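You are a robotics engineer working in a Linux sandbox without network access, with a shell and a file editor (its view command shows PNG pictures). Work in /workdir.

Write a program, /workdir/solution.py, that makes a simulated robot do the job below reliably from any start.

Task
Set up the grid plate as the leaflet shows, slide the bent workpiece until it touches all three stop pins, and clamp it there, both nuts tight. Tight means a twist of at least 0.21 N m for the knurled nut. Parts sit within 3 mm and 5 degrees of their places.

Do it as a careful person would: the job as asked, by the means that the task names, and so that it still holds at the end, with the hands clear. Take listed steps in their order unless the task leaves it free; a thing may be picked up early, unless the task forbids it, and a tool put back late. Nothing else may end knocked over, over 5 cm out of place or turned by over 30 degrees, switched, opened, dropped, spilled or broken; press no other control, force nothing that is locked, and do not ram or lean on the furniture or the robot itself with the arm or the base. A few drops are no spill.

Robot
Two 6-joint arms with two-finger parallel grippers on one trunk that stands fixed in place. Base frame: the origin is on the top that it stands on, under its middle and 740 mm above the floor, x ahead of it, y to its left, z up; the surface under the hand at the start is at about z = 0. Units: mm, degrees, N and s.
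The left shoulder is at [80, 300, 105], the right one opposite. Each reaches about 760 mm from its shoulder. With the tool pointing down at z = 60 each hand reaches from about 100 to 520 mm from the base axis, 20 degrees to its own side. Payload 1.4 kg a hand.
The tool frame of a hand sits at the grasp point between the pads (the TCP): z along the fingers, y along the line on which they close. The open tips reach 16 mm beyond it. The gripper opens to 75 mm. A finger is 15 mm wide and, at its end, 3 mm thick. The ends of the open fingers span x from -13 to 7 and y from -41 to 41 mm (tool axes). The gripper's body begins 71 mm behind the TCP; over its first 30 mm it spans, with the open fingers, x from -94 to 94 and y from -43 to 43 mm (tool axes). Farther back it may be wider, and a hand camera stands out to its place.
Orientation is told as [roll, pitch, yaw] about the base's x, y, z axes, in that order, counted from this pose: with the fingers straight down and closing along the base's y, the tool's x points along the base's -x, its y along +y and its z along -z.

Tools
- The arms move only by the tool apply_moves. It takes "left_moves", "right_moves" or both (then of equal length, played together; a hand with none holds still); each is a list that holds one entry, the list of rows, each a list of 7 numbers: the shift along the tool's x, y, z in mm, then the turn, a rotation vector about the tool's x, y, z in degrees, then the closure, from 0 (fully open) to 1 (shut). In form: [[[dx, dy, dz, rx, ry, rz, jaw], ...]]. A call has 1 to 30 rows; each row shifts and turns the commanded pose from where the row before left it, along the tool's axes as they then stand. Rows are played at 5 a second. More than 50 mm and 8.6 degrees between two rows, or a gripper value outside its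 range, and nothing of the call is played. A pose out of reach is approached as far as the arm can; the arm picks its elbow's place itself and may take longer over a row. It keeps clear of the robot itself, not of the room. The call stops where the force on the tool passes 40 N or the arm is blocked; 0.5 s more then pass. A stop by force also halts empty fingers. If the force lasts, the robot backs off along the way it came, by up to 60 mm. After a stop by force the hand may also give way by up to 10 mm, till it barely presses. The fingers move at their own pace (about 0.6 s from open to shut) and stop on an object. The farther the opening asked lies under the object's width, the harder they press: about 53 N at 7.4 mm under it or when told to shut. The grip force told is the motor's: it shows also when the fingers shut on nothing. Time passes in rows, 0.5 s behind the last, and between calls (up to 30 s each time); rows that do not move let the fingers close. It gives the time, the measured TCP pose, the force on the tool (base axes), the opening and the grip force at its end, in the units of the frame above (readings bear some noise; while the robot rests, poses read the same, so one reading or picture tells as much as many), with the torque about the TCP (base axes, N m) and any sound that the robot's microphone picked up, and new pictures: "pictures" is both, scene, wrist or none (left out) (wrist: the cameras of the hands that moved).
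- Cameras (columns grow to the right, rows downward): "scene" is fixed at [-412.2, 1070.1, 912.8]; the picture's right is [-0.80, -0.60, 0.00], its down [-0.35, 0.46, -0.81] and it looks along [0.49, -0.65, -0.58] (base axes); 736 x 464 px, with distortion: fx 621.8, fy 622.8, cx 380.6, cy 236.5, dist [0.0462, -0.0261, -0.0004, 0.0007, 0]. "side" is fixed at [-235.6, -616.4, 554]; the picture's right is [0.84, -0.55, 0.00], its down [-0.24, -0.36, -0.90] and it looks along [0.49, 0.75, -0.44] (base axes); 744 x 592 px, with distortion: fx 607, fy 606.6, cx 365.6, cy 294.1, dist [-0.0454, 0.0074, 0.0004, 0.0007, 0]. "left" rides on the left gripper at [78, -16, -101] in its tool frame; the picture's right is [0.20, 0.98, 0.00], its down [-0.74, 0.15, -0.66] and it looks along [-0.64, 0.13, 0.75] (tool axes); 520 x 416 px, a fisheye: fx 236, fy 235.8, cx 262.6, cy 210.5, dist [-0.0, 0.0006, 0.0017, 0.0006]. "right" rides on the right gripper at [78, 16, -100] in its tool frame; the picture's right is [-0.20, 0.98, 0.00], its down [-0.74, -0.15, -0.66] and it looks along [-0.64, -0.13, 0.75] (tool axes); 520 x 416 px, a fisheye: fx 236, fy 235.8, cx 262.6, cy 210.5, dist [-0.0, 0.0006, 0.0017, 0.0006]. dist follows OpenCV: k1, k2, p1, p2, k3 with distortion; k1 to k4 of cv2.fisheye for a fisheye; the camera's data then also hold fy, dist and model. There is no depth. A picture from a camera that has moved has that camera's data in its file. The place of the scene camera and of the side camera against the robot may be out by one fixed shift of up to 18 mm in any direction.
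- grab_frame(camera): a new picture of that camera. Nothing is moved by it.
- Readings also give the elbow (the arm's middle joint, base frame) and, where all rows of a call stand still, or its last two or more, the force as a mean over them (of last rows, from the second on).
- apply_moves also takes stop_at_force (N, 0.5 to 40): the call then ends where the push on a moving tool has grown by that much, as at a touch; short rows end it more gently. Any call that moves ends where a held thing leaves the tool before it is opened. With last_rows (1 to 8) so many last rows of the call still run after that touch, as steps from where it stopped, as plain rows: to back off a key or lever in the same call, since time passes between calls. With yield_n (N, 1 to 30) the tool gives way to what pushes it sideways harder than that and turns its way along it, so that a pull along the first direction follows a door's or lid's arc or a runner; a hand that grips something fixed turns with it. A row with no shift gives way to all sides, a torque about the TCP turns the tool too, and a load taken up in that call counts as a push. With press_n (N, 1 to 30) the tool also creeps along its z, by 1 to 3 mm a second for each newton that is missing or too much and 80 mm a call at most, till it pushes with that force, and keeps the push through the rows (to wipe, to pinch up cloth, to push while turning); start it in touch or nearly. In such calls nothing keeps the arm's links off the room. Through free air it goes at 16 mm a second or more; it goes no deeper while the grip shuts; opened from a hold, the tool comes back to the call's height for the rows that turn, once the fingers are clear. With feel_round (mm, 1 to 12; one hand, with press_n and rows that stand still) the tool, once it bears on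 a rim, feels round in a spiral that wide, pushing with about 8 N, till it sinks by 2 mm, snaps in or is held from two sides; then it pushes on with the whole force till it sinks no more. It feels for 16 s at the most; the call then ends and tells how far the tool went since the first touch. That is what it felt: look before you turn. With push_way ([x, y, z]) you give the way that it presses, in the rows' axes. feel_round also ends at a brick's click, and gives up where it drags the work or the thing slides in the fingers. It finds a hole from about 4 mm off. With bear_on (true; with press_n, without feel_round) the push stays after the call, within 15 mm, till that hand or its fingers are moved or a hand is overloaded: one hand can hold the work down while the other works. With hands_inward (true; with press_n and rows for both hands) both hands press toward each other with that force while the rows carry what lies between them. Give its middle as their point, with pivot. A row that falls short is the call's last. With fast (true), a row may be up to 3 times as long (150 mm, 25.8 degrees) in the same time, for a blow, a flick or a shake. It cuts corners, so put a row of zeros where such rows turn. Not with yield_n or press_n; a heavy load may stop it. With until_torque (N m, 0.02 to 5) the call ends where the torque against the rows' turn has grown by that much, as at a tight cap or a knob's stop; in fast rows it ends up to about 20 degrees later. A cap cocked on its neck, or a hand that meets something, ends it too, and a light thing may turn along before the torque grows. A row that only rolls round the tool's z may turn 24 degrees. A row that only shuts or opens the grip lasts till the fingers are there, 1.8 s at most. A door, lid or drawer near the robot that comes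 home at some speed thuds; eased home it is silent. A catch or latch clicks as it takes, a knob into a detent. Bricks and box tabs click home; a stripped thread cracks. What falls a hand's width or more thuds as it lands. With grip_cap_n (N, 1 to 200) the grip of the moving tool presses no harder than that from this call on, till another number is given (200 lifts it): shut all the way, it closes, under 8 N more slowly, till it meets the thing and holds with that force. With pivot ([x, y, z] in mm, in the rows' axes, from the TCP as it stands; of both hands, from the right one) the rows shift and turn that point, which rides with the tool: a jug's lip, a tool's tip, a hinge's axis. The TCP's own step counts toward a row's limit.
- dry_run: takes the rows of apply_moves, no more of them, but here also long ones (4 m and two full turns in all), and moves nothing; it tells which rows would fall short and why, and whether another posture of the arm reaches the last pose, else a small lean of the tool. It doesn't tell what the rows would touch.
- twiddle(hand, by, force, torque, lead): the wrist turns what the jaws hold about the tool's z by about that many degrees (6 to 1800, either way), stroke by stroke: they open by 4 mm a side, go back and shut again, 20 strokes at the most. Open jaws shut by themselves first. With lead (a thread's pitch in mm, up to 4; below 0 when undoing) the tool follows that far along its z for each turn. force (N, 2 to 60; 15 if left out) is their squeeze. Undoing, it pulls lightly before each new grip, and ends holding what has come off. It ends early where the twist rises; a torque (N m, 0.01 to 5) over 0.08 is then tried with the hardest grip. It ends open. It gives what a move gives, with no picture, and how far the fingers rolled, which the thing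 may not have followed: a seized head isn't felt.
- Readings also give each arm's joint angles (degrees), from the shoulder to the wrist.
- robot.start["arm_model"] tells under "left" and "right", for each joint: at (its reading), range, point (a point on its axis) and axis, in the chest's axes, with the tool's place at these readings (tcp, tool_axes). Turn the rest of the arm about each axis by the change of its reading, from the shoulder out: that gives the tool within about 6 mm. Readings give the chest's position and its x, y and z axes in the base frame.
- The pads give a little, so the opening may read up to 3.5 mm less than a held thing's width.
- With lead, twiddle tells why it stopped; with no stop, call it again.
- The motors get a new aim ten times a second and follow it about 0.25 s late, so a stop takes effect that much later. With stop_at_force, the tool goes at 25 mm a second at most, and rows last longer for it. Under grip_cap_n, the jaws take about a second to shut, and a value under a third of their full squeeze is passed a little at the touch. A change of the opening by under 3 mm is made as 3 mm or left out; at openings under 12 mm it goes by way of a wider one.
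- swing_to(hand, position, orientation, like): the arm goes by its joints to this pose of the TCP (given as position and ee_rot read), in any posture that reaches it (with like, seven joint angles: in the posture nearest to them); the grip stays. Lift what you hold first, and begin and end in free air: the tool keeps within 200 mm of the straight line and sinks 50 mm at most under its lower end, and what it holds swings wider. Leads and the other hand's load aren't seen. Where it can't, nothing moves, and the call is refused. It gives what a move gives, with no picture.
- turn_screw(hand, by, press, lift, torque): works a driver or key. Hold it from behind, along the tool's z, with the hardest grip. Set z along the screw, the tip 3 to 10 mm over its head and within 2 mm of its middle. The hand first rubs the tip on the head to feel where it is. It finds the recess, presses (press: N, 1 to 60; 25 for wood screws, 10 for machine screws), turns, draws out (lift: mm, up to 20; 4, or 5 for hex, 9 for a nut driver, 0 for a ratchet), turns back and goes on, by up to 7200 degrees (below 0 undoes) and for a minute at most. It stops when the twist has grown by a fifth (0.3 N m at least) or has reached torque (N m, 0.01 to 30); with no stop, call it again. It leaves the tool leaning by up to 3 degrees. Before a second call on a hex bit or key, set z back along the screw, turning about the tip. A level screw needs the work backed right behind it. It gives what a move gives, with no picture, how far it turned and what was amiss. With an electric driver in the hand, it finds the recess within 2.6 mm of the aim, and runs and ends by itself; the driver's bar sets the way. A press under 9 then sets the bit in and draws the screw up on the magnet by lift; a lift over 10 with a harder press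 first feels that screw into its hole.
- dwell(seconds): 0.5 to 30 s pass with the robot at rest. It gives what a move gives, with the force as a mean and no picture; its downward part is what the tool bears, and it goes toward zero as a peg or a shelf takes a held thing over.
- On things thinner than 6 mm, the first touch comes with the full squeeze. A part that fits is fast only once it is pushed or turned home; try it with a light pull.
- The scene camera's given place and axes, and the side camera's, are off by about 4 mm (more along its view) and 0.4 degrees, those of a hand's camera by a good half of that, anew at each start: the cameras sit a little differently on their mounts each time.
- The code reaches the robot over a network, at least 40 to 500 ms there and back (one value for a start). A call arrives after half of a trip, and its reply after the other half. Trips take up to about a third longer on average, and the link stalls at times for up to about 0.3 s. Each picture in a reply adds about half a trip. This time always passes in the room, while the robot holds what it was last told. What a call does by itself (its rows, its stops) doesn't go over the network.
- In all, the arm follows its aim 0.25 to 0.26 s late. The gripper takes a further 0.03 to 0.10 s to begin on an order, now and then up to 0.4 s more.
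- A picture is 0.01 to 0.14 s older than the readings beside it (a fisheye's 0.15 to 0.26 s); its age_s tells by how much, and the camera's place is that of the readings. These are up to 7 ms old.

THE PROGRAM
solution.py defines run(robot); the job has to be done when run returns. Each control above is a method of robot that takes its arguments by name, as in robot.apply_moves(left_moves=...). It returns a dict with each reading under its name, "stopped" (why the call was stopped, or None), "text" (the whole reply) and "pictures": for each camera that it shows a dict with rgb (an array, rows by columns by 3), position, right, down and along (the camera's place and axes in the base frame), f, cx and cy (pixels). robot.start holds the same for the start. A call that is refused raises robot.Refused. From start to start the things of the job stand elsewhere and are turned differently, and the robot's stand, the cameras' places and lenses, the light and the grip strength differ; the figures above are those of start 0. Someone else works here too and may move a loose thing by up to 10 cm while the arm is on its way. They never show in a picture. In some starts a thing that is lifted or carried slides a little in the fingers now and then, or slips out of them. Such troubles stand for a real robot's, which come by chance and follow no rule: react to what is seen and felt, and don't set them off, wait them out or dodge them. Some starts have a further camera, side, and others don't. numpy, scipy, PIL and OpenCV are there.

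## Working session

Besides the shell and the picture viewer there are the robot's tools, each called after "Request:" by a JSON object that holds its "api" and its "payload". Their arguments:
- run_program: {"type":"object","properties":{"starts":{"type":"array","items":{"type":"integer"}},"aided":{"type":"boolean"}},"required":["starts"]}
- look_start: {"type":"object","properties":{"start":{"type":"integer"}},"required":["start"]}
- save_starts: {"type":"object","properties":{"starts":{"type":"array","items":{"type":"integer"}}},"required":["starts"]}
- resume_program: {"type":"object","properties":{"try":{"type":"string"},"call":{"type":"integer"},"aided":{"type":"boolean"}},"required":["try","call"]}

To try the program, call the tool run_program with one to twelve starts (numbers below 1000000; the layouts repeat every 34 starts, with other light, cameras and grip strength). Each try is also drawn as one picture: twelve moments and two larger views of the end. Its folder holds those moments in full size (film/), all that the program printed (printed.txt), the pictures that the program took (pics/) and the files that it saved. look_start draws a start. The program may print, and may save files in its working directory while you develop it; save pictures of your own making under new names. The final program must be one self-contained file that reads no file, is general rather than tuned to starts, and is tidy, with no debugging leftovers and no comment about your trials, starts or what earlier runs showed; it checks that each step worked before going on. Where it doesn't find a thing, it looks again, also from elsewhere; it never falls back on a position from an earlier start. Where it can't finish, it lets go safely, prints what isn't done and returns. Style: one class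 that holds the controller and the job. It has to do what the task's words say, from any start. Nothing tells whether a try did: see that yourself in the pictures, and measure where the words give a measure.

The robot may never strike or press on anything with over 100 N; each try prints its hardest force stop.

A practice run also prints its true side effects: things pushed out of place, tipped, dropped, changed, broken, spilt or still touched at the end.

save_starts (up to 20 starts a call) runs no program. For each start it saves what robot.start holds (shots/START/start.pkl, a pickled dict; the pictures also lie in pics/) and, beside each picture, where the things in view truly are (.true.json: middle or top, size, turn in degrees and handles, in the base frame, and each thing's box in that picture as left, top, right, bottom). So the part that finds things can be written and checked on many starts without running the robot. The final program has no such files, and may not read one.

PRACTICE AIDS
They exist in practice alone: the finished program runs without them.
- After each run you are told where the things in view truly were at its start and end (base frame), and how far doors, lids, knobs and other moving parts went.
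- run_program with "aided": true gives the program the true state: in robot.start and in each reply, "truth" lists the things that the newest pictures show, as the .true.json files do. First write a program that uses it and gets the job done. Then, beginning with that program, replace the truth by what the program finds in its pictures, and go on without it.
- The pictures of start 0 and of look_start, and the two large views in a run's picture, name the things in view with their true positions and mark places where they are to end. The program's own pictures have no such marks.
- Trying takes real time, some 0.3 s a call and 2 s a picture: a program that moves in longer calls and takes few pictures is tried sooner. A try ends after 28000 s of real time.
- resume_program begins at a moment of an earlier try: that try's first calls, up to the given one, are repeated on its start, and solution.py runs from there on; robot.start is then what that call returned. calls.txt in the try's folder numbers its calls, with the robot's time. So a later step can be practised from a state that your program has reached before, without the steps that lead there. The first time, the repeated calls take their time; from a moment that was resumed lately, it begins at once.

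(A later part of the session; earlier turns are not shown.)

```bash
cd /workdir && cat src/a_geo.py src/b_see.py
```

```text
"""Sets up fixture W-22 on the grid plate and clamps the bent workpiece in it.

Units are mm and degrees. Poses are 4x4 matrices. The world frame is the base frame as the
hand cameras see it once they are calibrated on the plate's holes; the bench top is z = 0.
"""
from types import SimpleNamespace as Record

import cv2
import numpy as np
from scipy.ndimage import map_coordinates
from scipy.optimize import least_squares
from scipy.spatial.transform import Rotation

X, Y, Z = np.eye(3)
DOWN = np.diag([-1.0, 1.0, -1.0])

# The arms. Joint angles are counted alike on both sides, from the pose with the tool down.
SIDE = {"left": 1, "right": -1}
UPPER_ARM, FOREARM, WRIST_DROP = 264.0, np.array([245.0, 0, 60]), 74.0
WRIST_TO_TCP = np.array([44.0, 0, 166.3])
JOINT_LOW = np.array([-148.0, -88, -88, -178, -88, -118])
JOINT_HIGH = np.array([148.0, 118, 85, -2, 88, 118])
FRICTION = np.array([0.27, 0.43, 0.6, 0.45, 0.45, 0.48])
JOINT_SCATTER = 0.13
JOINT_PLAY = 0.2
# An arm's unknowns: joint offsets (0:6), the tool's shift at the work pose (6:9), the turn of its camera (9:12),
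# the hand's length (12), the lean of its base (13:15), its joints' sag per N m (15:19), its first joint's play (19).
ERROR_MEAN = np.array([0.0] * 12 + [0, 0, -0.6, 0.03, 0.15, 0.45, 1.0, JOINT_PLAY])
ERROR_SPREAD = np.array([1, 1, 1.2, 3, 2, 2.5] + [6.0] * 3 + [0.3] * 3 + [2, 0.4, 0.6, 0.03, 0.08, 0.2, 0.3, 0.06])
WORK_POSE = np.array([0, 15, 8, -23, 0, 0.0])
SURVEY = np.array([[5, -10, 20, -25, -35, 105], [-12, -25, 32, -8, -35, 80], [42, -10, 20, -25, -35, 100],
                   [85, -25, 30, -10, -35, 100], [50, 5, 0, -5, 25, -95], [-22, -8, 10, -12, 30, -100]], float)
PARK = np.array([60.0, 0, 10, -18, 0, 0])
TRAVEL_GAP, HOVER, JAW_ROOM = 18.0, 45.0, 16.0

# The grid plate. Its frame lies on its top face at hole D3, x from column A to G, y from row 1 to 5.
PITCH, PLATE_HALF, PLATE_TOP = 40.0, np.array([148.0, 108]), 22.0
GRID = {column + str(row): np.array([PITCH * (i - 3), PITCH * (row - 3), 0])
        for i, column in enumerate("ABCDEFG") for row in range(1, 6)}
STUDS, STUD_HEIGHT, PEG_LENGTH = ("C1", "E1"), 42.0, 14.0
HOLES = np.array([at for name, at in GRID.items() if name not in STUDS])
HOLE_DEPTH_SEEN = 0.8
CORNER_MARK = np.array([[-133.5, y, 0] for y in (68, 78, 88, 94)] + [[x, 94, 0] for x in (-124, -114, -104)])

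# Colours as log(red / green) and log(blue / green), with the gripper's grey at zero.
MAT_HUE = np.array([-0.33, -0.17])


def turn(axis, angle):
    """Rotation matrices about one axis, one for each angle."""
    a = np.radians(np.asarray(angle, float))[..., None, None]
    k = np.cross(np.eye(3), axis)
    return np.eye(3) + np.sin(a) * k + (1 - np.cos(a)) * (k @ k)


def pose(rotation=np.eye(3), position=(0, 0, 0)):
    rotation, position = np.asarray(rotation), np.asarray(position, float)
    out = np.zeros(np.broadcast_shapes(rotation.shape[:-2], position.shape[:-1]) + (4, 4))
    out[..., :3, :3], out[..., :3, 3], out[..., 3, 3] = rotation, position, 1
    return out


def nudge(change):
    """The pose of a shift and a rotation vector."""
    return pose(Rotation.from_rotvec(change[3:6], degrees=True).as_matrix(), change[:3])


def as_change(t):
    return np.concatenate([t[..., :3, 3], Rotation.from_matrix(t[..., :3, :3]).as_rotvec(degrees=True)], -1)


def steps_between(poses):
    return as_change(np.linalg.inv(poses[:-1]) @ poses[1:])


def row_lengths(steps, shift, angle):
    return np.maximum(np.linalg.norm(steps[:, :3], axis=1) / shift, np.linalg.norm(steps[:, 3:], axis=1) / angle)


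def resample(rows, clock, times):
    return np.array([np.interp(times, clock, column) for column in rows.T]).T


def shifted(t, shift):
    return pose(t[..., :3, :3], t[..., :3, 3] + shift)


def place(t, points):
    """Points given in a pose's own axes, told in the outer frame."""
    return points @ np.swapaxes(t[..., :3, :3], -1, -2) + (t[..., None, :3, 3] if t.ndim > 2 else t[:3, 3])


def unit(v):
    return v / (np.linalg.norm(v, axis=-1, keepdims=True) + 1e-12)


def chain(side, q):
    """The tool's pose, and each joint's place and axis, for joint angles q."""
    q = np.asarray(q, float)
    swing = turn(Z, q[..., 0])
    upper, fore, hand = (swing @ turn(Y, q[..., 1:n].sum(-1)) for n in (2, 3, 4))
    tool = hand @ turn(X, q[..., 4]) @ turn(Z, q[..., 5]) @ DOWN
    base = np.array([60.0, 300 * side, 105]) + 0 * q[..., :3]
    shoulder = base + 20 * swing[..., 0]
    elbow = shoulder + UPPER_ARM * upper[..., 2]
    knuckle = elbow + fore @ FOREARM
    wrist = knuckle - WRIST_DROP * hand[..., 2]
    joints = np.stack([base, shoulder, elbow, knuckle, wrist, wrist], -2)
    axes = np.stack([swing[..., 2], swing[..., 1], swing[..., 1], swing[..., 1], hand[..., 0], -tool[..., 2]], -2)
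    return pose(tool, wrist + tool @ WRIST_TO_TCP), joints, axes


def joints_for(side, t):
    """Joint angles, elbow up, for tool poses; NaN where the arm is too short."""
    wrist = t[..., :3, 3] - t[..., :3, :3] @ WRIST_TO_TCP - [60, 300 * side, 105]
    swing = np.degrees(np.arctan2(wrist[..., 1], wrist[..., 0]))
    m = turn(Z, -swing) @ t[..., :3, :3] @ DOWN
    pitch = np.arctan2(m[..., 0, 2], m[..., 2, 2])
    out = np.hypot(wrist[..., 0], wrist[..., 1]) - 20 + WRIST_DROP * np.sin(pitch)
    up = wrist[..., 2] + WRIST_DROP * np.cos(pitch)
    span, fore = np.hypot(out, up), np.linalg.norm(FOREARM)
    with np.errstate(invalid="ignore"):
        bend = np.arccos((span ** 2 - UPPER_ARM ** 2 - fore ** 2) / (2 * UPPER_ARM * fore))
    lean = np.arctan2(out, up) - np.arctan2(fore * np.sin(bend), UPPER_ARM + fore * np.cos(bend))
    elbow = bend - np.arctan2(FOREARM[0], FOREARM[2])
    rest = [lean, elbow, pitch - lean - elbow, -np.arcsin(np.clip(m[..., 1, 2], -1, 1)),
            np.arctan2(m[..., 1, 0], m[..., 1, 1])]
    return np.stack([swing, *np.degrees(rest)], -1)


def read_pose(reply, name):
    angles = Rotation.from_euler("xyz", reply[name + "_ee_rot"], degrees=True)
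    return pose(angles.as_matrix() @ DOWN, reply[name + "_position"])


def camera_pose(picture):
    axes = np.array([picture["right"], picture["down"], picture["along"]]).T
    return pose(Rotation.from_matrix(axes).as_matrix(), picture["position"])


def joint_errors(errors, q, slack):
    """How far the links truly stand from the motors' readings."""
    tool, joints, axes = chain(1, q)
    masses = [(1.4, joints[..., 1:3, :].mean(-2)), (1.0, joints[..., 2:4, :].mean(-2)), (0.5, joints[..., 4, :]),
              (0.9, tool[..., :3, 3] + tool[..., :3, :3] @ [-35, 0, -90])]
    out = errors[:6] - errors[19] * np.multiply.outer(slack, np.eye(6)[0])
    for joint in range(1, 5):
        moment = sum(9.81e-3 * mass * (at - joints[..., joint, :]) for mass, at in masses[joint - 1:])
        out = out + np.multiply.outer(errors[14 + joint] * (np.cross(Z, moment) * axes[..., joint, :]).sum(-1), np.eye(6)[joint])
    return out


def base_error(side, errors):
    """The move of a whole arm that goes with its joint offsets."""
    work = chain(side, np.array([WORK_POSE, WORK_POSE + errors[:6]]))[0][:, :3, 3]
    return pose(position=work[0]) @ nudge([*errors[6:9], *errors[13:15], 0]) @ pose(position=-work[1])


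def heading(v):
    return np.degrees(np.arctan2(v[..., 1], v[..., 0]))


def mirrored(side, q):
    return q * [side, 1, 1, 1, side, side]


def effort(change):
    """About how many seconds a change of joint angles takes."""
    return np.abs(change * [1.3, 1.3, 1.3, 1, 1, 1]).max(-1) / 30


def project(view, points, camera=None):
    """Pixels of points in a fisheye picture."""
    fx, fy, cx, cy, *k = view.lens
    camera = view.camera if camera is None else camera
    local = (points - camera[:3, 3]) @ camera[:3, :3]
    radius = np.hypot(local[..., 0], local[..., 1]) + 1e-9
    angle = np.arctan2(radius, local[..., 2])
    scale = angle * np.polyval([*k[::-1], 1], np.minimum(angle, 1.3) ** 2) / radius
    return local[..., :2] * scale[..., None] * [fx, fy] + [cx, cy]


def rays(view, pixels):
    fx, fy, cx, cy, *k = view.lens
    flat = (np.asarray(pixels, float) - [cx, cy]) / [fx, fy]
    angle = seen = np.linalg.norm(flat, axis=-1, keepdims=True)
    for _ in range(3):
        angle = seen / np.polyval([*k[::-1], 1], angle ** 2)
    return np.concatenate([unit(flat) * np.sin(angle), np.cos(angle)], -1) @ view.camera[:3, :3].T


def cast(view, ways, height):
    """Where lines of sight meet a level plane."""
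    return view.camera[:3, 3] + ways * (height - view.camera[2, 3]) / np.minimum(ways[..., 2:], -0.02 * np.abs(ways).max())


def sample(image, pixels):
    pixels = np.asarray(pixels, np.float32)
    grid = pixels.reshape(-1, pixels.shape[-2], 2)
    values = cv2.remap(image, grid, None, cv2.INTER_LINEAR)
    return values.reshape(pixels.shape[:-1] + image.shape[2:])


def box(low, high):
    return np.array([[x, y, z] for x in (low[0], high[0]) for y in (low[1], high[1]) for z in (low[2], high[2])], float)


def finger_slice(depth):
    """A finger's front, back and thickness at a distance from its tip."""
    return 6.15, -3.5 - 0.85 * depth + 0.002 * depth ** 2, 3.05 + 0.11 * depth + 0.0035 * depth ** 2


def hand_pieces(width):
    """Convex pieces, by their corners in the tool's frame, that cover what the camera sees of its hand."""
    finger = np.array([[x, width / 2 + y, 16 - depth] for depth in (0, 20, 45, 69)
                       for front, back, thick in [finger_slice(depth)]
                       for x, y in ((front, 0), (front, thick), (back, 0), (back, 3))])
    half = max(50, width / 2 + 38)
    return [finger, finger * [1, -1, 1], box((-60, -half, -95), (5, half, -66)), box((-73, -30, -170), (-15, 30, -90))]


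def cover(view, pieces, grow=0):
    """The mask of the pixels that convex pieces cover."""
    mask = np.zeros(view.rgb.shape[:2], np.uint8)
    for corners in pieces:
        ring = corners[cv2.convexHull(project(view, corners).astype(np.float32), returnPoints=False)[:, 0]]
        edge = np.linspace(ring, np.roll(ring, -1, 0), 6, endpoint=False, axis=1).reshape(-1, 3)
        cv2.fillPoly(mask, [np.round(project(view, edge)).astype(np.int32)], 1)
    return cv2.dilate(mask, np.ones((2 * grow + 1,) * 2, np.uint8)) > 0


def peak_offset(before, peak, after):
    return np.clip(0.5 * (before - after) / np.minimum(before - 2 * peak + after, -1e-9), -1, 1)


def hole_map(view, camera, half, step=1.0):
    """How much each spot of the plane z = 0 looks like a hole, and whether it is in sight."""
    xs, ys = (np.arange(-h, h + step / 2, step) for h in half)
    pixels = project(view, np.stack(np.broadcast_arrays(xs, ys[:, None], 0.0), -1), camera)
    span = np.arange(-int(10 / step), int(10 / step) + 1) * step
    radius = np.hypot(span, span[:, None])
    face, bore = (radius > 6.8) & (radius < 9.5), (radius > 2.5) & (radius < 5.6)
    score = cv2.filter2D(sample(view.light, pixels), -1, (face / face.sum() - bore / bore.sum()).astype(np.float32))
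    bare = sample((view.free & view.grey).astype(np.float32), pixels)
    return score * (cv2.filter2D(bare, -1, (face / face.sum()).astype(np.float32)) > 0.9)


def resect(view, camera, points, pixels, trust):
    """The camera pose that puts points on their pixels, and each point's miss. With trust it keeps its heading."""
    pivot = pose(position=points.mean(0))

    def moved(x):
        return pivot @ nudge(x) @ np.linalg.inv(pivot) @ camera

    def misses(x):
        return np.concatenate([(project(view, points, moved(x)) - pixels).ravel(), x * np.repeat([0.004, trust], 3)])

    fit = least_squares(misses, np.zeros(6), loss="soft_l1", f_scale=0.4)
    return moved(fit.x), np.linalg.norm(fit.fun[:-6].reshape(-1, 2), axis=1), fit.jac, pivot


def track_holes(view, camera, holes, reaches, trust=0.004):
    """Refines a camera pose in the plate's frame on the holes that are found within each reach in turn."""
    half = np.abs(holes[:, :2]).max(0) + 30
    for reach in reaches:
        score, points, found = hole_map(view, camera, half), [], []
        for hole in holes:
            x, y = (hole[:2] + half).astype(int)
            patch = score[y - reach:y + reach + 1, x - reach:x + reach + 1]
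            j, i = np.unravel_index(patch.argmax(), patch.shape)
            if patch[j, i] > 0.16 and 0 < min(i, j) and max(i, j) < 2 * reach and patch[j - 1:j + 2, i - 1:i + 2].min() > 0:
                points.append(hole)
                found.append(hole + [i - reach + peak_offset(*patch[j, i - 1:i + 2]),
                                     j - reach + peak_offset(*patch[j - 1:j + 2, i]), 0])
        if len(points) < 5:
            return None
        points, pixels = np.array(points), project(view, np.array(found), camera)
        camera, miss, _, _ = resect(view, camera, points, pixels, trust)
        good = miss < max(0.8, 2.5 * np.median(miss))
        camera, miss, jacobian, pivot = resect(view, camera, points[good], pixels[good], trust)
    return Record(camera=camera, holes=points[good], pixels=pixels[good], miss=np.sqrt(np.mean(miss ** 2)),
                  jacobian=jacobian, pivot=pivot)


def lock_lattice(view):
    """The camera's pose against some hole of the plate, from a picture and a rough pose alone."""
    middle = cast(view, view.camera[:3, 2], PLATE_TOP)
    half, step = (390, 390), 1.5
    camera = shifted(view.camera, -middle)
    score = hole_map(view, camera, half, step)
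    spots = np.argwhere((score > 0.2) & (score == cv2.dilate(score, np.ones((15, 15)))))[:, ::-1] * step - half
    gaps = spots[:, None] - spots
    next_to = np.abs(np.linalg.norm(gaps, axis=-1) - PITCH) < 5.5
    ways = (np.exp(4j * np.arctan2(gaps[..., 1], gaps[..., 0])) * next_to).sum(1)
    merit = np.abs(ways) + 0.2 * next_to @ np.abs(ways)
    lattice = PITCH * np.array([[x, y, 0] for x in range(-6, 7) for y in range(-6, 7)])
    for seed in np.argsort(-merit)[:2]:
        if np.abs(ways[seed]) < 2.5:
            break
        frame = pose(turn(Z, np.degrees(np.angle(ways[seed] + next_to[seed] @ ways)) / 4), [*spots[seed], 0])
        fix = Record(camera=np.linalg.inv(frame) @ camera)
        for radius, reaches in ((60, (10,)), (100, (8,)), (170, (7,)), (280, (6, 3))):
            fix = fix and track_holes(view, fix.camera, lattice[np.linalg.norm(lattice, axis=1) < radius], reaches)
        if fix and len(fix.holes) >= 9 and fix.miss < 0.6:
            return fix
    return None


def name_holes(view, fix):
    """Scores for each way in which the plate could lie on a lattice, with the camera's pose in its frame."""
    rim = np.array([[x, y, 0] for x in np.linspace(-1, 1, 13) for y in np.linspace(-1, 1, 9) if max(abs(x), abs(y)) == 1])
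    green = np.where(view.free, view.mat * 2.0 - 1, 0).astype(np.float32)
    mark = np.where(view.free, (view.hue[..., 0] > 0.3) * 2.0 - 1, 0).astype(np.float32)
    out = []
    for quarter in range(4):
        for at in GRID.values():
            frame = pose(turn(Z, 90 * quarter), fix.holes[len(fix.holes) // 2]) @ pose(position=-at)
            camera = np.linalg.inv(frame) @ fix.camera
            strays = (np.abs(place(np.linalg.inv(frame), fix.holes)[:, :2]) > PLATE_HALF).any(1).sum()
            outside = sample(green, project(view, rim * [*PLATE_HALF + 14, 0], camera))
            inside = sample(green, project(view, rim * [*PLATE_HALF - 12, 0], camera))
            marked = sample(mark, project(view, CORNER_MARK, camera)).sum()
            score = np.maximum(outside, 0).sum() - 2 * np.maximum(inside, 0).sum() - 4 * strays + 2 * marked
            out.append((score, camera))
    return sorted(out, key=lambda entry: -entry[0])


def solid(at, half, radius=0.0):
    """An upright prism in its own frame: a box, with its upright edges grown by a radius, so also a cylinder."""
    return Record(at=at, half=np.asarray(half, float), radius=radius)


def gap(shape, points):
    """The signed distance of points from a solid, or from a patch of the bench map with its height."""
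    if hasattr(shape, "distances"):
        flat, z = on_map(shape.distances, points), points[..., 2] - shape.height
        return np.hypot(np.maximum(flat, 0), np.maximum(z, 0)) + np.minimum(np.maximum(flat, z), 0)
    local = np.abs((points - shape.at[..., None, :3, 3]) @ shape.at[..., :3, :3]) - shape.half
    x, y, z = np.moveaxis(local, -1, 0)
    flat = np.hypot(np.maximum(x, 0), np.maximum(y, 0)) + np.minimum(np.maximum(x, y), 0) - shape.radius
    return np.hypot(np.maximum(flat, 0), np.maximum(z, 0)) + np.minimum(np.maximum(flat, z), 0)


def shade_of(view, shapes):
    """The mask of the pixels that look at solids."""
    height, width = view.rgb.shape[:2]
    ways, hit = rays(view, np.stack(np.meshgrid(np.arange(2, width, 4), np.arange(2, height, 4)), -1)), False
    for shape in shapes:
        eye, half = (view.camera[:3, 3] - shape.at[:3, 3]) @ shape.at[:3, :3], shape.half + shape.radius * (X + Y)
        ends = np.array([-half - eye, half - eye])[:, None, None] / (ways @ shape.at[:3, :3] + 1e-9)
        enter, leave = ends.min(0).max(-1), ends.max(0).min(-1)
        hit = hit | (enter > 0) & (enter < leave)
    return cv2.resize(hit.view(np.uint8), (width, height), interpolation=cv2.INTER_NEAREST) > 0


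def hand_balls(width):
    """Balls (x, y, z, radius) in the tool's frame that stand for the hand in collision checks."""
    balls, half = [], max(50, width / 2 + 38)
    for depth in (0, 7, 14, 22, 31, 42, 55, 68):
        front, back, thick = finger_slice(depth)
        count = int((front - back) / 11) + 2
        for x, out in zip(np.linspace(front, back, count), np.linspace(thick, max(3, thick / 2), count)):
            balls += [(x, sign * (width / 2 + y), 16 - depth, 0.05 * depth) for sign in (1, -1) for y in (0, out)]
    balls += [(x, y, -62 - (x + 85) / 7, 9) for x in np.linspace(-85, -4, 6) for y in np.linspace(-41, 41, 6)]
    balls += [(x, y, -78, 15) for x in (-66, -44, -22) for y in (15 - half, half - 15)]
    balls += [(x, y, -104, 13) for x in (30, 56, 81) for y in (-24, 0, 24)]
    balls += [(-44, 0, z, 36) for z in (-110, -140, -170)]
    return np.array(balls)


def arm_solids(side, q):
    """An arm's foot, shoulder, upper arm, forearm, wrist and hand."""
    tool, joints, _ = chain(side, q)
    swing = turn(Z, q[..., 0])
    upper, fore, wrist = (swing @ turn(Y, q[..., 1:n].sum(-1)) for n in (2, 3, 4))
    return [solid(pose(position=joints[..., 0, :] * [1, 1, 0]), (0, 0, 70), 37),
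            solid(pose(swing, joints[..., 1, :]) @ pose(position=(-10, 0, 0)), (30, 26, 42), 16),
            solid(pose(upper, joints[..., 1:3, :].mean(-2)), (32, 42, 160)),
            solid(pose(fore, joints[..., 2, :]) @ pose(position=(125, 0, 50)), (155, 48, 45)),
            solid(pose(wrist, joints[..., 4, :]), (50, 36, 60)),
            solid(tool @ pose(position=(0, 0, -95)), (95, 70, 42)),
            solid(tool @ pose(position=(-20, 0, -20)), (30, 55, 38))]


MAST = [solid(pose(), (0, 0, 58), 52), solid(pose(), (0, 0, 110), 37),
        solid(pose(turn(Y, -22), (-90, 0, 320)), (0, 0, 260), 32)]

FEET = MAST[:1] + [solid(pose(position=(60, 300 * side, 0)), (38, 102, 3)) for side in (1, -1)]
HAND_EXTREMES = np.array([(x, 0, z, 1) for x, z in ((6.15, 16), (-3.5, 16), (-91, -55), (94, -98), (81, -117))]).T
```

```bash
cd /workdir && cat src/b_tparts.py src/b_umap.py
```

```text
def lathe(*profile, sides=24):
    """The corners of a turned piece from its (radius, height) pairs."""
    circle = turn(Z, np.arange(sides) * 360 / sides)[:, :, 0]
    return np.vstack([circle * radius + height * Z for radius, height in profile])


def ramp(value, low, high):
    return np.clip((value - low) / (high - low), 0, 1)


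def tint(view, colour):
    """How well each pixel of a picture shows a colour, from 0 to 1."""
    if colour not in view.tints:
        red, blue = view.hue[..., 0], view.hue[..., 1]
        plain = ramp(np.hypot(red - MAT_HUE[0], blue - MAT_HUE[1]), 0.12, 0.24) * ramp(np.hypot(red, blue), 0.34, 0.24)
        shade = cv2.GaussianBlur(view.light, (0, 0), 0.7) - view.mat_light
        view.tints[colour] = {
            "blue": lambda: ramp(blue - red, 0.4, 0.7) * ramp(blue, 0.05, 0.25),
            "brass": lambda: ramp(blue, -0.32, -0.55) * ramp(red + 0.2 * blue, 0.35, 0.2),
            "orange": lambda: ramp(red + 0.2 * blue, 0.25, 0.5),
            "black": lambda: np.maximum(plain * ramp(shade, 0.5, 0.2), ramp(shade, -0.55, -0.9) * ramp(np.hypot(red, blue), 0.5, 0.35)),
            "steel": lambda: plain,
            "white": lambda: plain * ramp(shade, 0.3, 0.7),
            "mat": lambda: cv2.erode(view.mat.view(np.uint8), np.ones((2, 2))),
            "any": lambda: ramp(np.hypot(red - MAT_HUE[0], blue - MAT_HUE[1]), 0.12, 0.24),
        }[colour]().astype(np.float32)
    return view.tints[colour]


def grasp_table(closing, headings, anchors, depths, contact):
    """Tool poses in a part's frame that close on its contact points, and their costs."""
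    rotations = (turn(closing, np.arange(-180, 180, 7.5))[:, None] @ turn(Z, headings) @ DOWN).reshape(-1, 3, 3)
    tools = np.concatenate([pose(rotations, anchor - rotations @ [1 - depth / 4, 0, 16 - depth])
                            for anchor in np.array(anchors, float) for depth in depths])
    x, _, z = np.moveaxis(place(np.linalg.inv(tools), np.array(contact, float)), -1, 0)
    front, back, _ = finger_slice(16 - z)
    held = (z < 15) & (z > -14) & (x < front - 1) & (x > back + 1)
    length = np.sqrt(12 * sum(np.ma.array(v, mask=~held).var(1).filled(0) for v in (x, z)))
    bite = np.max(np.where(held, 16 - z, 0), 1)
    good = length > 5
    return tools[good], 8 / length[good] + 8 / bite[good]


def part_kind(name, pieces, bores, width, grasps, stances, closing=None):
    """A kind of part: its convex pieces with their colours, its bores (x, y, z, radius), how it is gripped,
    and how it can lie on the bench (turn, cost of leaving it so). Turned parts have no closing way of their own."""
    corners, solids, balls = np.vstack([points for _, points in pieces]), [], []
    for _, points in pieces:
        low, high = points.min(0), points.max(0)
        half, radius = (high - low) / 2, 0.0
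        if closing is None:
            half, radius = half * Z, half[0]
        solids.append(solid(pose(position=(low + high) / 2), half, radius))
        rim = [np.linspace(a, b, int((b - a) / 18) + 2) for a, b in zip(low, high)]
        balls += [(x, y, z, 1) for x in rim[0] for y in rim[1] for z in rim[2]]
    stances = [(pose(rotation, -(corners @ rotation.T)[:, 2].min() * Z), cost) for rotation, cost in stances]
    return Record(name=name, pieces=pieces, bores=bores, width=width, grasps=grasps[0], grasp_costs=grasps[1],
                  stances=stances, closing=closing, corners=corners, solids=solids, balls=np.array(balls),
                  colour=pieces[0][0], size=np.linalg.norm(np.ptp(corners, axis=0)),
                  middle=(pieces[0][1].min(0) + pieces[0][1].max(0)) / 2,
                  spins=pose(turn(Z, np.arange(0, 360, 15 if closing is None else 360))))


def round_grasps(low, high, heights):
    return grasp_table(Y, [0], np.outer(heights, Z), (4, 6, 9, 12), np.outer(np.arange(low, high + 0.1), Z))


UPRIGHT, FLIPPED, LYING = turn(Y, [0, 180, 90])
PEG = lathe((3.8, 0), (4.8, 1), (4.8, PEG_LENGTH))
STRAP_SIDE = ((-13, 0), (-13, 10), (22, 10), (46, 4), (46, 0))
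PAD = part_kind("pad", [("blue", lathe((12.8, 14), (12.8, 28.1), (11.9, 29))), ("any", PEG)], [], 26,
                round_grasps(14, 28, (19, 21.5, 24)), [(UPRIGHT, 4), (FLIPPED, 0), (LYING, 1)])
PIN = part_kind("pin", [("brass", lathe((7.85, 14), (7.85, 54.4), (6.3, 56))), ("brass", PEG)], [], 16,
                round_grasps(14, 54, (26, 36, 46)), [(UPRIGHT, 12), (LYING, 3)])
SLEEVE = part_kind("sleeve", [("black", lathe((8.7, 0), (9.45, 0.7), (9.45, 16.3), (8.7, 17)))], [(0, 0, 17, 4.8)], 18.7,
                   round_grasps(1, 16, (7, 10)), [(UPRIGHT, 0), (LYING, 6)])
NUT = part_kind("nut", [("black", lathe((14.7, 5), (14.7, 17))), ("black", lathe((8, 0), (8, 5)))], [(0, 0, 17, 4.2)], 29.5,
                round_grasps(5, 17, (11,)), [(UPRIGHT, 0), (FLIPPED, 0), (LYING, 3)])
STRAP = part_kind("strap", [("orange", np.array([[x, y, z] for x in (-11.0, 11) for y, z in STRAP_SIDE]))], [(0, 0, 10, 4.8)], 22,
                  grasp_table(X, [90, -90], [(0, 3, 5)], (2, 3, 4.5, 7),
                              [(0, y, z) for y in range(-12, 23, 2) for z in range(1, 10, 2)]),
                  [(UPRIGHT, 0), (FLIPPED, 0), (turn(X, 90), 6)], X)
WORKPIECE = part_kind("workpiece", [("steel", box((-70, -45, 0), (70, 45, 2))), ("steel", box((-70, 43, 0), (70, 45, 34)))],
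                      [(-50, 10, 2, 4.5), (50, 10, 2, 4.5)], 2,
                      grasp_table(Y, [0, 180], [(0, 44, 22)], (6, 11), [(x, 44, z) for x in range(-24, 25, 3) for z in range(4, 35, 3)]),
                      [(UPRIGHT, 0)], Y)


KINDS = (WORKPIECE, PAD, PIN, STRAP, NUT, SLEEVE)


def middle(part):
    return place(part.at, part.kind.middle)


def part_solids(part):
    return [solid(part.at @ shape.at, shape.half, shape.radius) for shape in part.kind.solids]


def load_balls(part):
    return np.c_[place(part.grip, part.kind.balls[:, :3]), part.kind.balls[:, 3]]


def hover(tools):
    """Where the open fingers come from on their way to a grasp."""
    return shifted(tools, HOVER * unit(Z - tools[..., :3, 2]))


def squared(kind, grip, anchor):
    """A part's pose in the hand once the shut fingers have squared and centred it."""
    way = grip[1, :3]
    want = unit(way * [1, 1, 0]) if kind.closing is None else kind.closing * np.sign(way @ kind.closing)
    rotation = grip[:3, :3] @ Rotation.from_rotvec(np.cross(want, way)).as_matrix()
    return pose(rotation, place(grip, anchor) * [1, 0, 1] - rotation @ anchor)


def outline(view, kind, at):
    """Points on a thing's outline and on the rims of its bores, their normals in the picture, and the colour inside."""
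    rings, out = [], []
    for colour, corners in kind.pieces:
        corners = place(at, corners)
        ring = corners[cv2.convexHull(project(view, corners).astype(np.float32), returnPoints=False)[:, 0]]
        rings.append((colour, ring))
    for x, y, z, radius in kind.bores:
        if at[:3, 2] @ unit(view.camera[:3, 3] - at[:3, 3]) > 0.35:
            rings.append((None, place(at, lathe((radius, z)) + [x, y, 0])))
    traced = []
    for colour, ring in rings:
        ring = np.vstack([ring, ring[:1]])
        length = np.r_[0, np.cumsum(np.linalg.norm(np.diff(project(view, ring), axis=0), axis=1) + 1e-6)]
        stops = np.linspace(0, length[-1], int(np.clip(length[-1] / 2, 12, 110)), endpoint=False)
        points, ahead = (resample(ring, length, (stops + extra) % length[-1]) for extra in (0, 0.3))
        pixels = project(view, points)
        normals = unit(project(view, ahead) - pixels)[:, ::-1] * [1, -1]
        traced.append((colour, points, pixels, normals * np.sign(((pixels - pixels.mean(0)) * normals).sum())))
    for colour, points, pixels, normals in traced:
        keep = np.all([sample(view.free.view(np.uint8), pixels + normals * d) > 0 for d in (-1.5, 2.5)], 0)
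        for other, _, around, _ in traced[:len(kind.pieces)]:
            if around is not pixels and (colour or other is not None and around is not traced[0][2]):
                polygon = around.astype(np.float32)
                keep &= np.array([cv2.pointPolygonTest(polygon, p, True) < -0.3 for p in (pixels + normals).tolist()])
        if keep.any():
            out.append((colour, points[keep], pixels[keep], normals[keep]))
    return out


def find_edges(view, colour, pixels, normals, reach):
    """How far along each normal the nearest fitting edge lies, and how sure that is."""
    along = np.arange(-reach - 2, reach + 2.1, 0.5)
    line = pixels[:, None] + normals[:, None] * along[:, None]
    side = normals[:, None, ::-1] * [0.8, -0.8]
    colours = np.sqrt(sum(sample(view.rgb.astype(np.float32), line + k * side) for k in (-1, 0, 1)) / 3)
    steps = np.array([values[:, 6:-2] - values[:, 2:-6] for values in (colours, colours ** 3.6)])
    strength, sharp = np.sqrt(steps.mean(-1) ** 2 + 9 * steps.var(-1))
    score = strength / (strength + 1.0)
    if colour:
        match = sample(tint(view, colour), line)
        inside, outside = match[:, :-8], match[:, 8:]
        score = score * (0.15 + inside) * (1.2 - outside * (colour != "steel" or reach > 2.5))
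    best = np.clip((score * (1 - 0.35 * (along[4:-4] / reach) ** 2)).argmax(1), 1, score.shape[1] - 2)
    sure = np.minimum(score[np.arange(len(best)), best] / 0.4, 1)
    for values in (strength, sharp, sharp, sharp):
        around = np.take_along_axis(values, best[:, None] + [-1, 0, 1], 1)
        best = np.clip(best + around.argmax(1) - 1, 1, score.shape[1] - 2)
    around = np.take_along_axis(sharp, best[:, None] + [-1, 0, 1], 1)
    return along[best + 4] + 0.5 * peak_offset(*around.T), sure * (around.argmax(1) == 1)


def fit_outline(views, kind, at, frame, spread, reaches):
    """Moves a thing, by shifts and turns in a frame's axes that are likely within a spread, till its outline fits."""
    x, spread, local = np.zeros(7), np.r_[spread, 0.35], np.linalg.inv(frame) @ at
    quality, error = 0.0, spread
    for reach in reaches:
        now, rows, misses, weights = frame @ nudge(x), [], [], []
        for view in views:
            for colour, points, pixels, normals in outline(view, kind, now @ local):
                offset, sure = find_edges(view, colour, pixels, normals, reach)
                moves = np.concatenate([np.broadcast_to(frame[:3, :3].T[:, None], (3, len(points), 3)),
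                                        np.radians(np.cross(frame[:3, :3].T[:, None], points - now[:3, 3]))])
                slopes = ((project(view, points + 0.1 * moves) - pixels) * normals).sum(-1).T / 0.1
                rows.append(np.c_[slopes, np.full(len(points), 1.0 if colour else -1.0)])
                misses.append(offset - rows[-1][:, 6] * x[6])
                weights.append(sure)
        if not rows:
            break
        rows, misses, weights, step = np.vstack(rows), np.concatenate(misses), np.concatenate(weights), np.zeros(7)
        for scale in (reach, reach / 2, max(reach / 4, 0.5), max(reach / 4, 0.5)):
            trust = weights / (1 + ((misses - rows @ step) / scale) ** 2) / 0.8 ** 2
            normal = rows.T @ (rows * trust[:, None]) + np.diag(spread ** -2.0)
            step = np.linalg.solve(normal, rows.T @ (trust * misses) - x / spread ** 2)
        x = x + step
        quality = np.sum(np.sqrt(weights) * (np.abs(misses - rows @ step) < 1.0)) / max(len(misses), 20)
        error = np.sqrt(np.diag(np.linalg.inv(normal)))
    return Record(at=frame @ nudge(x) @ local, quality=quality, change=x, error=error)



def cheapest_chain(table, stop_costs, grasp_costs, holder):
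    """The cost and the (stop, arm, grasp) steps of the best way to stop 0, from stop 1 or from an arm's last grasp.
    The table holds the cost of each stop for each arm and grasp."""
    to_go, rounds = np.where(np.arange(len(table)), np.inf, 0.0), []
    for _ in range(4):
        leaving = table + to_go[:, None, None]
        taking = (table + leaving.min(0) + grasp_costs).reshape(len(table), -1)
        rounds.append((leaving, taking))
        to_go = np.r_[0, (taking.min(1) + stop_costs)[1:]]
    if holder is None:
        total, hold = taking[1].min(), divmod(taking[1].argmin(), table.shape[2])
        steps = [(1, *hold)]
    else:
        steps, hold = [], (holder, table.shape[2] - 1)
        total = leaving[:, hold[0], hold[1]].min()
    if not np.isfinite(total):
        return total, []
    for k in range(3, -1, -1):
        stop = rounds[k][0][:, hold[0], hold[1]].argmin()
        steps.append((stop, *hold))
        if stop == 0:
            return total, steps
        hold = divmod(rounds[k - 1][1][stop].argmin(), table.shape[2])
        steps.append((stop, *hold))


CELL, MAP_LOW, MAP_HIGH = 4.0, np.array([-160.0, -900]), np.array([880.0, 900])
CELLS = np.stack(np.broadcast_arrays(np.arange(MAP_LOW[0], MAP_HIGH[0], CELL),
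                                     np.arange(MAP_LOW[1], MAP_HIGH[1], CELL)[:, None], 0.0), -1)
LEVELS = (5, 24)
LEAFLET_HALF, LEAFLET_LEAN, RACK_HALF = 210.0, 32.0, np.array([84.0, 60, 23])
CLUTTER_HEIGHT, BIN_HEIGHT = 62.0, 130.0


def disc(radius):
    return cv2.getStructuringElement(cv2.MORPH_ELLIPSE, (2 * round(radius / CELL) + 1,) * 2)


def on_map(layer, points):
    cell = np.clip((points[..., :2] - MAP_LOW) / CELL, 0, np.array(layer.shape[::-1]) - 1)
    return map_coordinates(layer, [cell[..., 1], cell[..., 0]], order=1)


def overhead(views, cells, colours):
    """For each colour, how much the pictures show it at each cell on average, and how much they do at the most."""
    total, most, weight = np.zeros((2, len(colours), *cells.shape[:2]), np.float32), 0, 1e-3
    for view in views:
        pixels, sight = project(view, cells), cells - view.camera[:3, 3]
        distance = np.linalg.norm(sight, axis=-1)
        seen = (sample(view.free.view(np.uint8), pixels) > 0) & (sight[..., 2] < -0.33 * distance)
        shown = seen * np.array([sample(tint(view, colour), pixels) for colour in colours])
        total[0] += shown * (300 / distance) ** 2
        total[1], weight = np.maximum(total[1], shown), weight + seen * (300 / distance) ** 2
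    return dict(zip(colours, total[0] / weight)), dict(zip(colours, total[1]))


def best_fit(terms, spots, headings):
    """The level pose, of those at spots with headings, at which patterns of points meet the highest values on maps."""
    poses = pose(turn(Z, headings), spots[:, None]).reshape(-1, 4, 4)
    scores = sum(on_map(layer.astype(np.float32), place(poses, points)).mean(1) for layer, points in terms) / len(terms)
    return poses[scores.argmax()], scores.max()


def dots(xs, ys):
    return np.array([[x, y, 0.0] for x in xs for y in ys])


def find_leaflet(clear, white):
    """The leaflet on its stand: a white face that leans back from a straight foot with free bench before and beside it."""
    soft = cv2.GaussianBlur(clear.astype(np.float32), (0, 0), 6)
    behind = cv2.blur(white * ~clear, (25, 25)) > 0.1
    edge = ~clear & (cv2.dilate(clear.view(np.uint8), disc(4)) > 0) & behind & (np.abs(soft - 0.5) < 0.15)
    if not edge.any():
        return []
    back = heading(-np.stack(np.gradient(soft)[::-1], -1)[edge])
    along = np.linspace(-200, 200, 21)
    terms = [(clear, dots((-3, -7), along)), (~clear, dots((2, 6), along)), (white, dots((20, 60, 100), along[::2])),
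             (clear, dots((10, 25), (-222, -216, 216, 222)))]
    foot, score = best_fit(terms, CELLS[edge], back[:, None] + np.arange(-4, 5))
    face = solid(foot @ pose(turn(Y, LEAFLET_LEAN)) @ pose(position=(56, 0, 160)), (60, LEAFLET_HALF + 6, 165))
    return [face] if score > 0.7 else []


def find_rack(taken, black):
    """The low black block beside the plate."""
    heart = cv2.erode((taken & (black > 0.4)).view(np.uint8), disc(44)) > 0
    heart &= cv2.blur(taken.astype(np.float32), (70, 70)) < 0.55
    if not heart.any():
        return []
    rim = np.array([[x, y, 0] for x in np.linspace(-1, 1, 9) for y in np.linspace(-1, 1, 7) if max(abs(x), abs(y)) == 1])
    terms = [(layer, rim * (RACK_HALF + side * step)) for layer, side in ((taken, -1), (~taken, 1)) for step in (2, 6)]
    at, score = best_fit(terms, CELLS[heart][:3000], np.arange(0, 180, 3)[None])
    return [solid(at, RACK_HALF)] if score > 0.75 else []


def patch(mask, height):
    """Cells of the bench map that things of at most some height stand on."""
    outside, inside = (cv2.distanceTransform(m.view(np.uint8), cv2.DIST_L2, 5) for m in (~mask, mask))
    return Record(distances=CELL * np.minimum(outside - inside - 1, 500), height=height)


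def silhouettes(view, kind, at, centre, step, half):
    """A part's silhouette on a level grid round a centre: that of its own colour, and that of its other pieces."""
    masks, eye = np.zeros((2, 2 * half + 1, 2 * half + 1), np.float32), view.camera[:3, 3]
    pieces = [(colour, place(at, corners) - eye) for colour, corners in kind.pieces]
    for colour, ways in sorted(pieces, key=lambda piece: -np.linalg.norm(piece[1].mean(0))):
        ring = cv2.convexHull((8 * ((cast(view, ways, centre[2]) - centre)[:, :2] / step + half)).astype(np.int32))
        for mask, own in zip(masks, (True, False)):
            cv2.fillConvexPoly(mask, ring, float((colour == kind.colour) == own), cv2.LINE_4, 3)
    return masks


def match(views, kind, centre, trials, slack=13):
    """Shifts each trial pose over the bench to where its silhouette covers the part's colour best. Gives scores up to 1."""
    step, half = max(kind.size / 55, 1.0), 44
    span = step * np.arange(-half - slack, half + slack + 1)
    grid = centre + np.stack(np.broadcast_arrays(span, span[:, None], 0.0), -1)
    layers, out = [], []
    for view in views:
        pixels = project(view, grid)
        seen = sample(view.free.astype(np.float32), pixels)
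        layers.append(np.dstack([seen * sample(tint(view, colour), pixels) for colour in (kind.colour, "any")] + [seen]))
    for at in trials:
        gain, shown = 0, 0.15
        for view, layer in zip(views, layers):
            own, rest = silhouettes(view, kind, at, centre, step, half)
            ring, area = cv2.dilate(own, np.ones((11, 11))) - own, own.sum() + rest.sum() + 1
            fit = cv2.matchTemplate(layer, np.dstack([2 * own - ring, 1.5 * rest, -own - 0.5 * rest]), cv2.TM_CCORR) / area
            gain = gain + (fit + cv2.dilate(fit, np.ones((5, 5)))) / 2
            shown = shown + (layer[slack:-slack, slack:-slack, 2] * (own + rest)).sum() / area
        row, column = np.unravel_index(gain.argmax(), gain.shape)
        out.append((gain.max() / max(shown, 0.8), shifted(at, step * np.array([column - slack, row - slack, 0]))))
    return out
```

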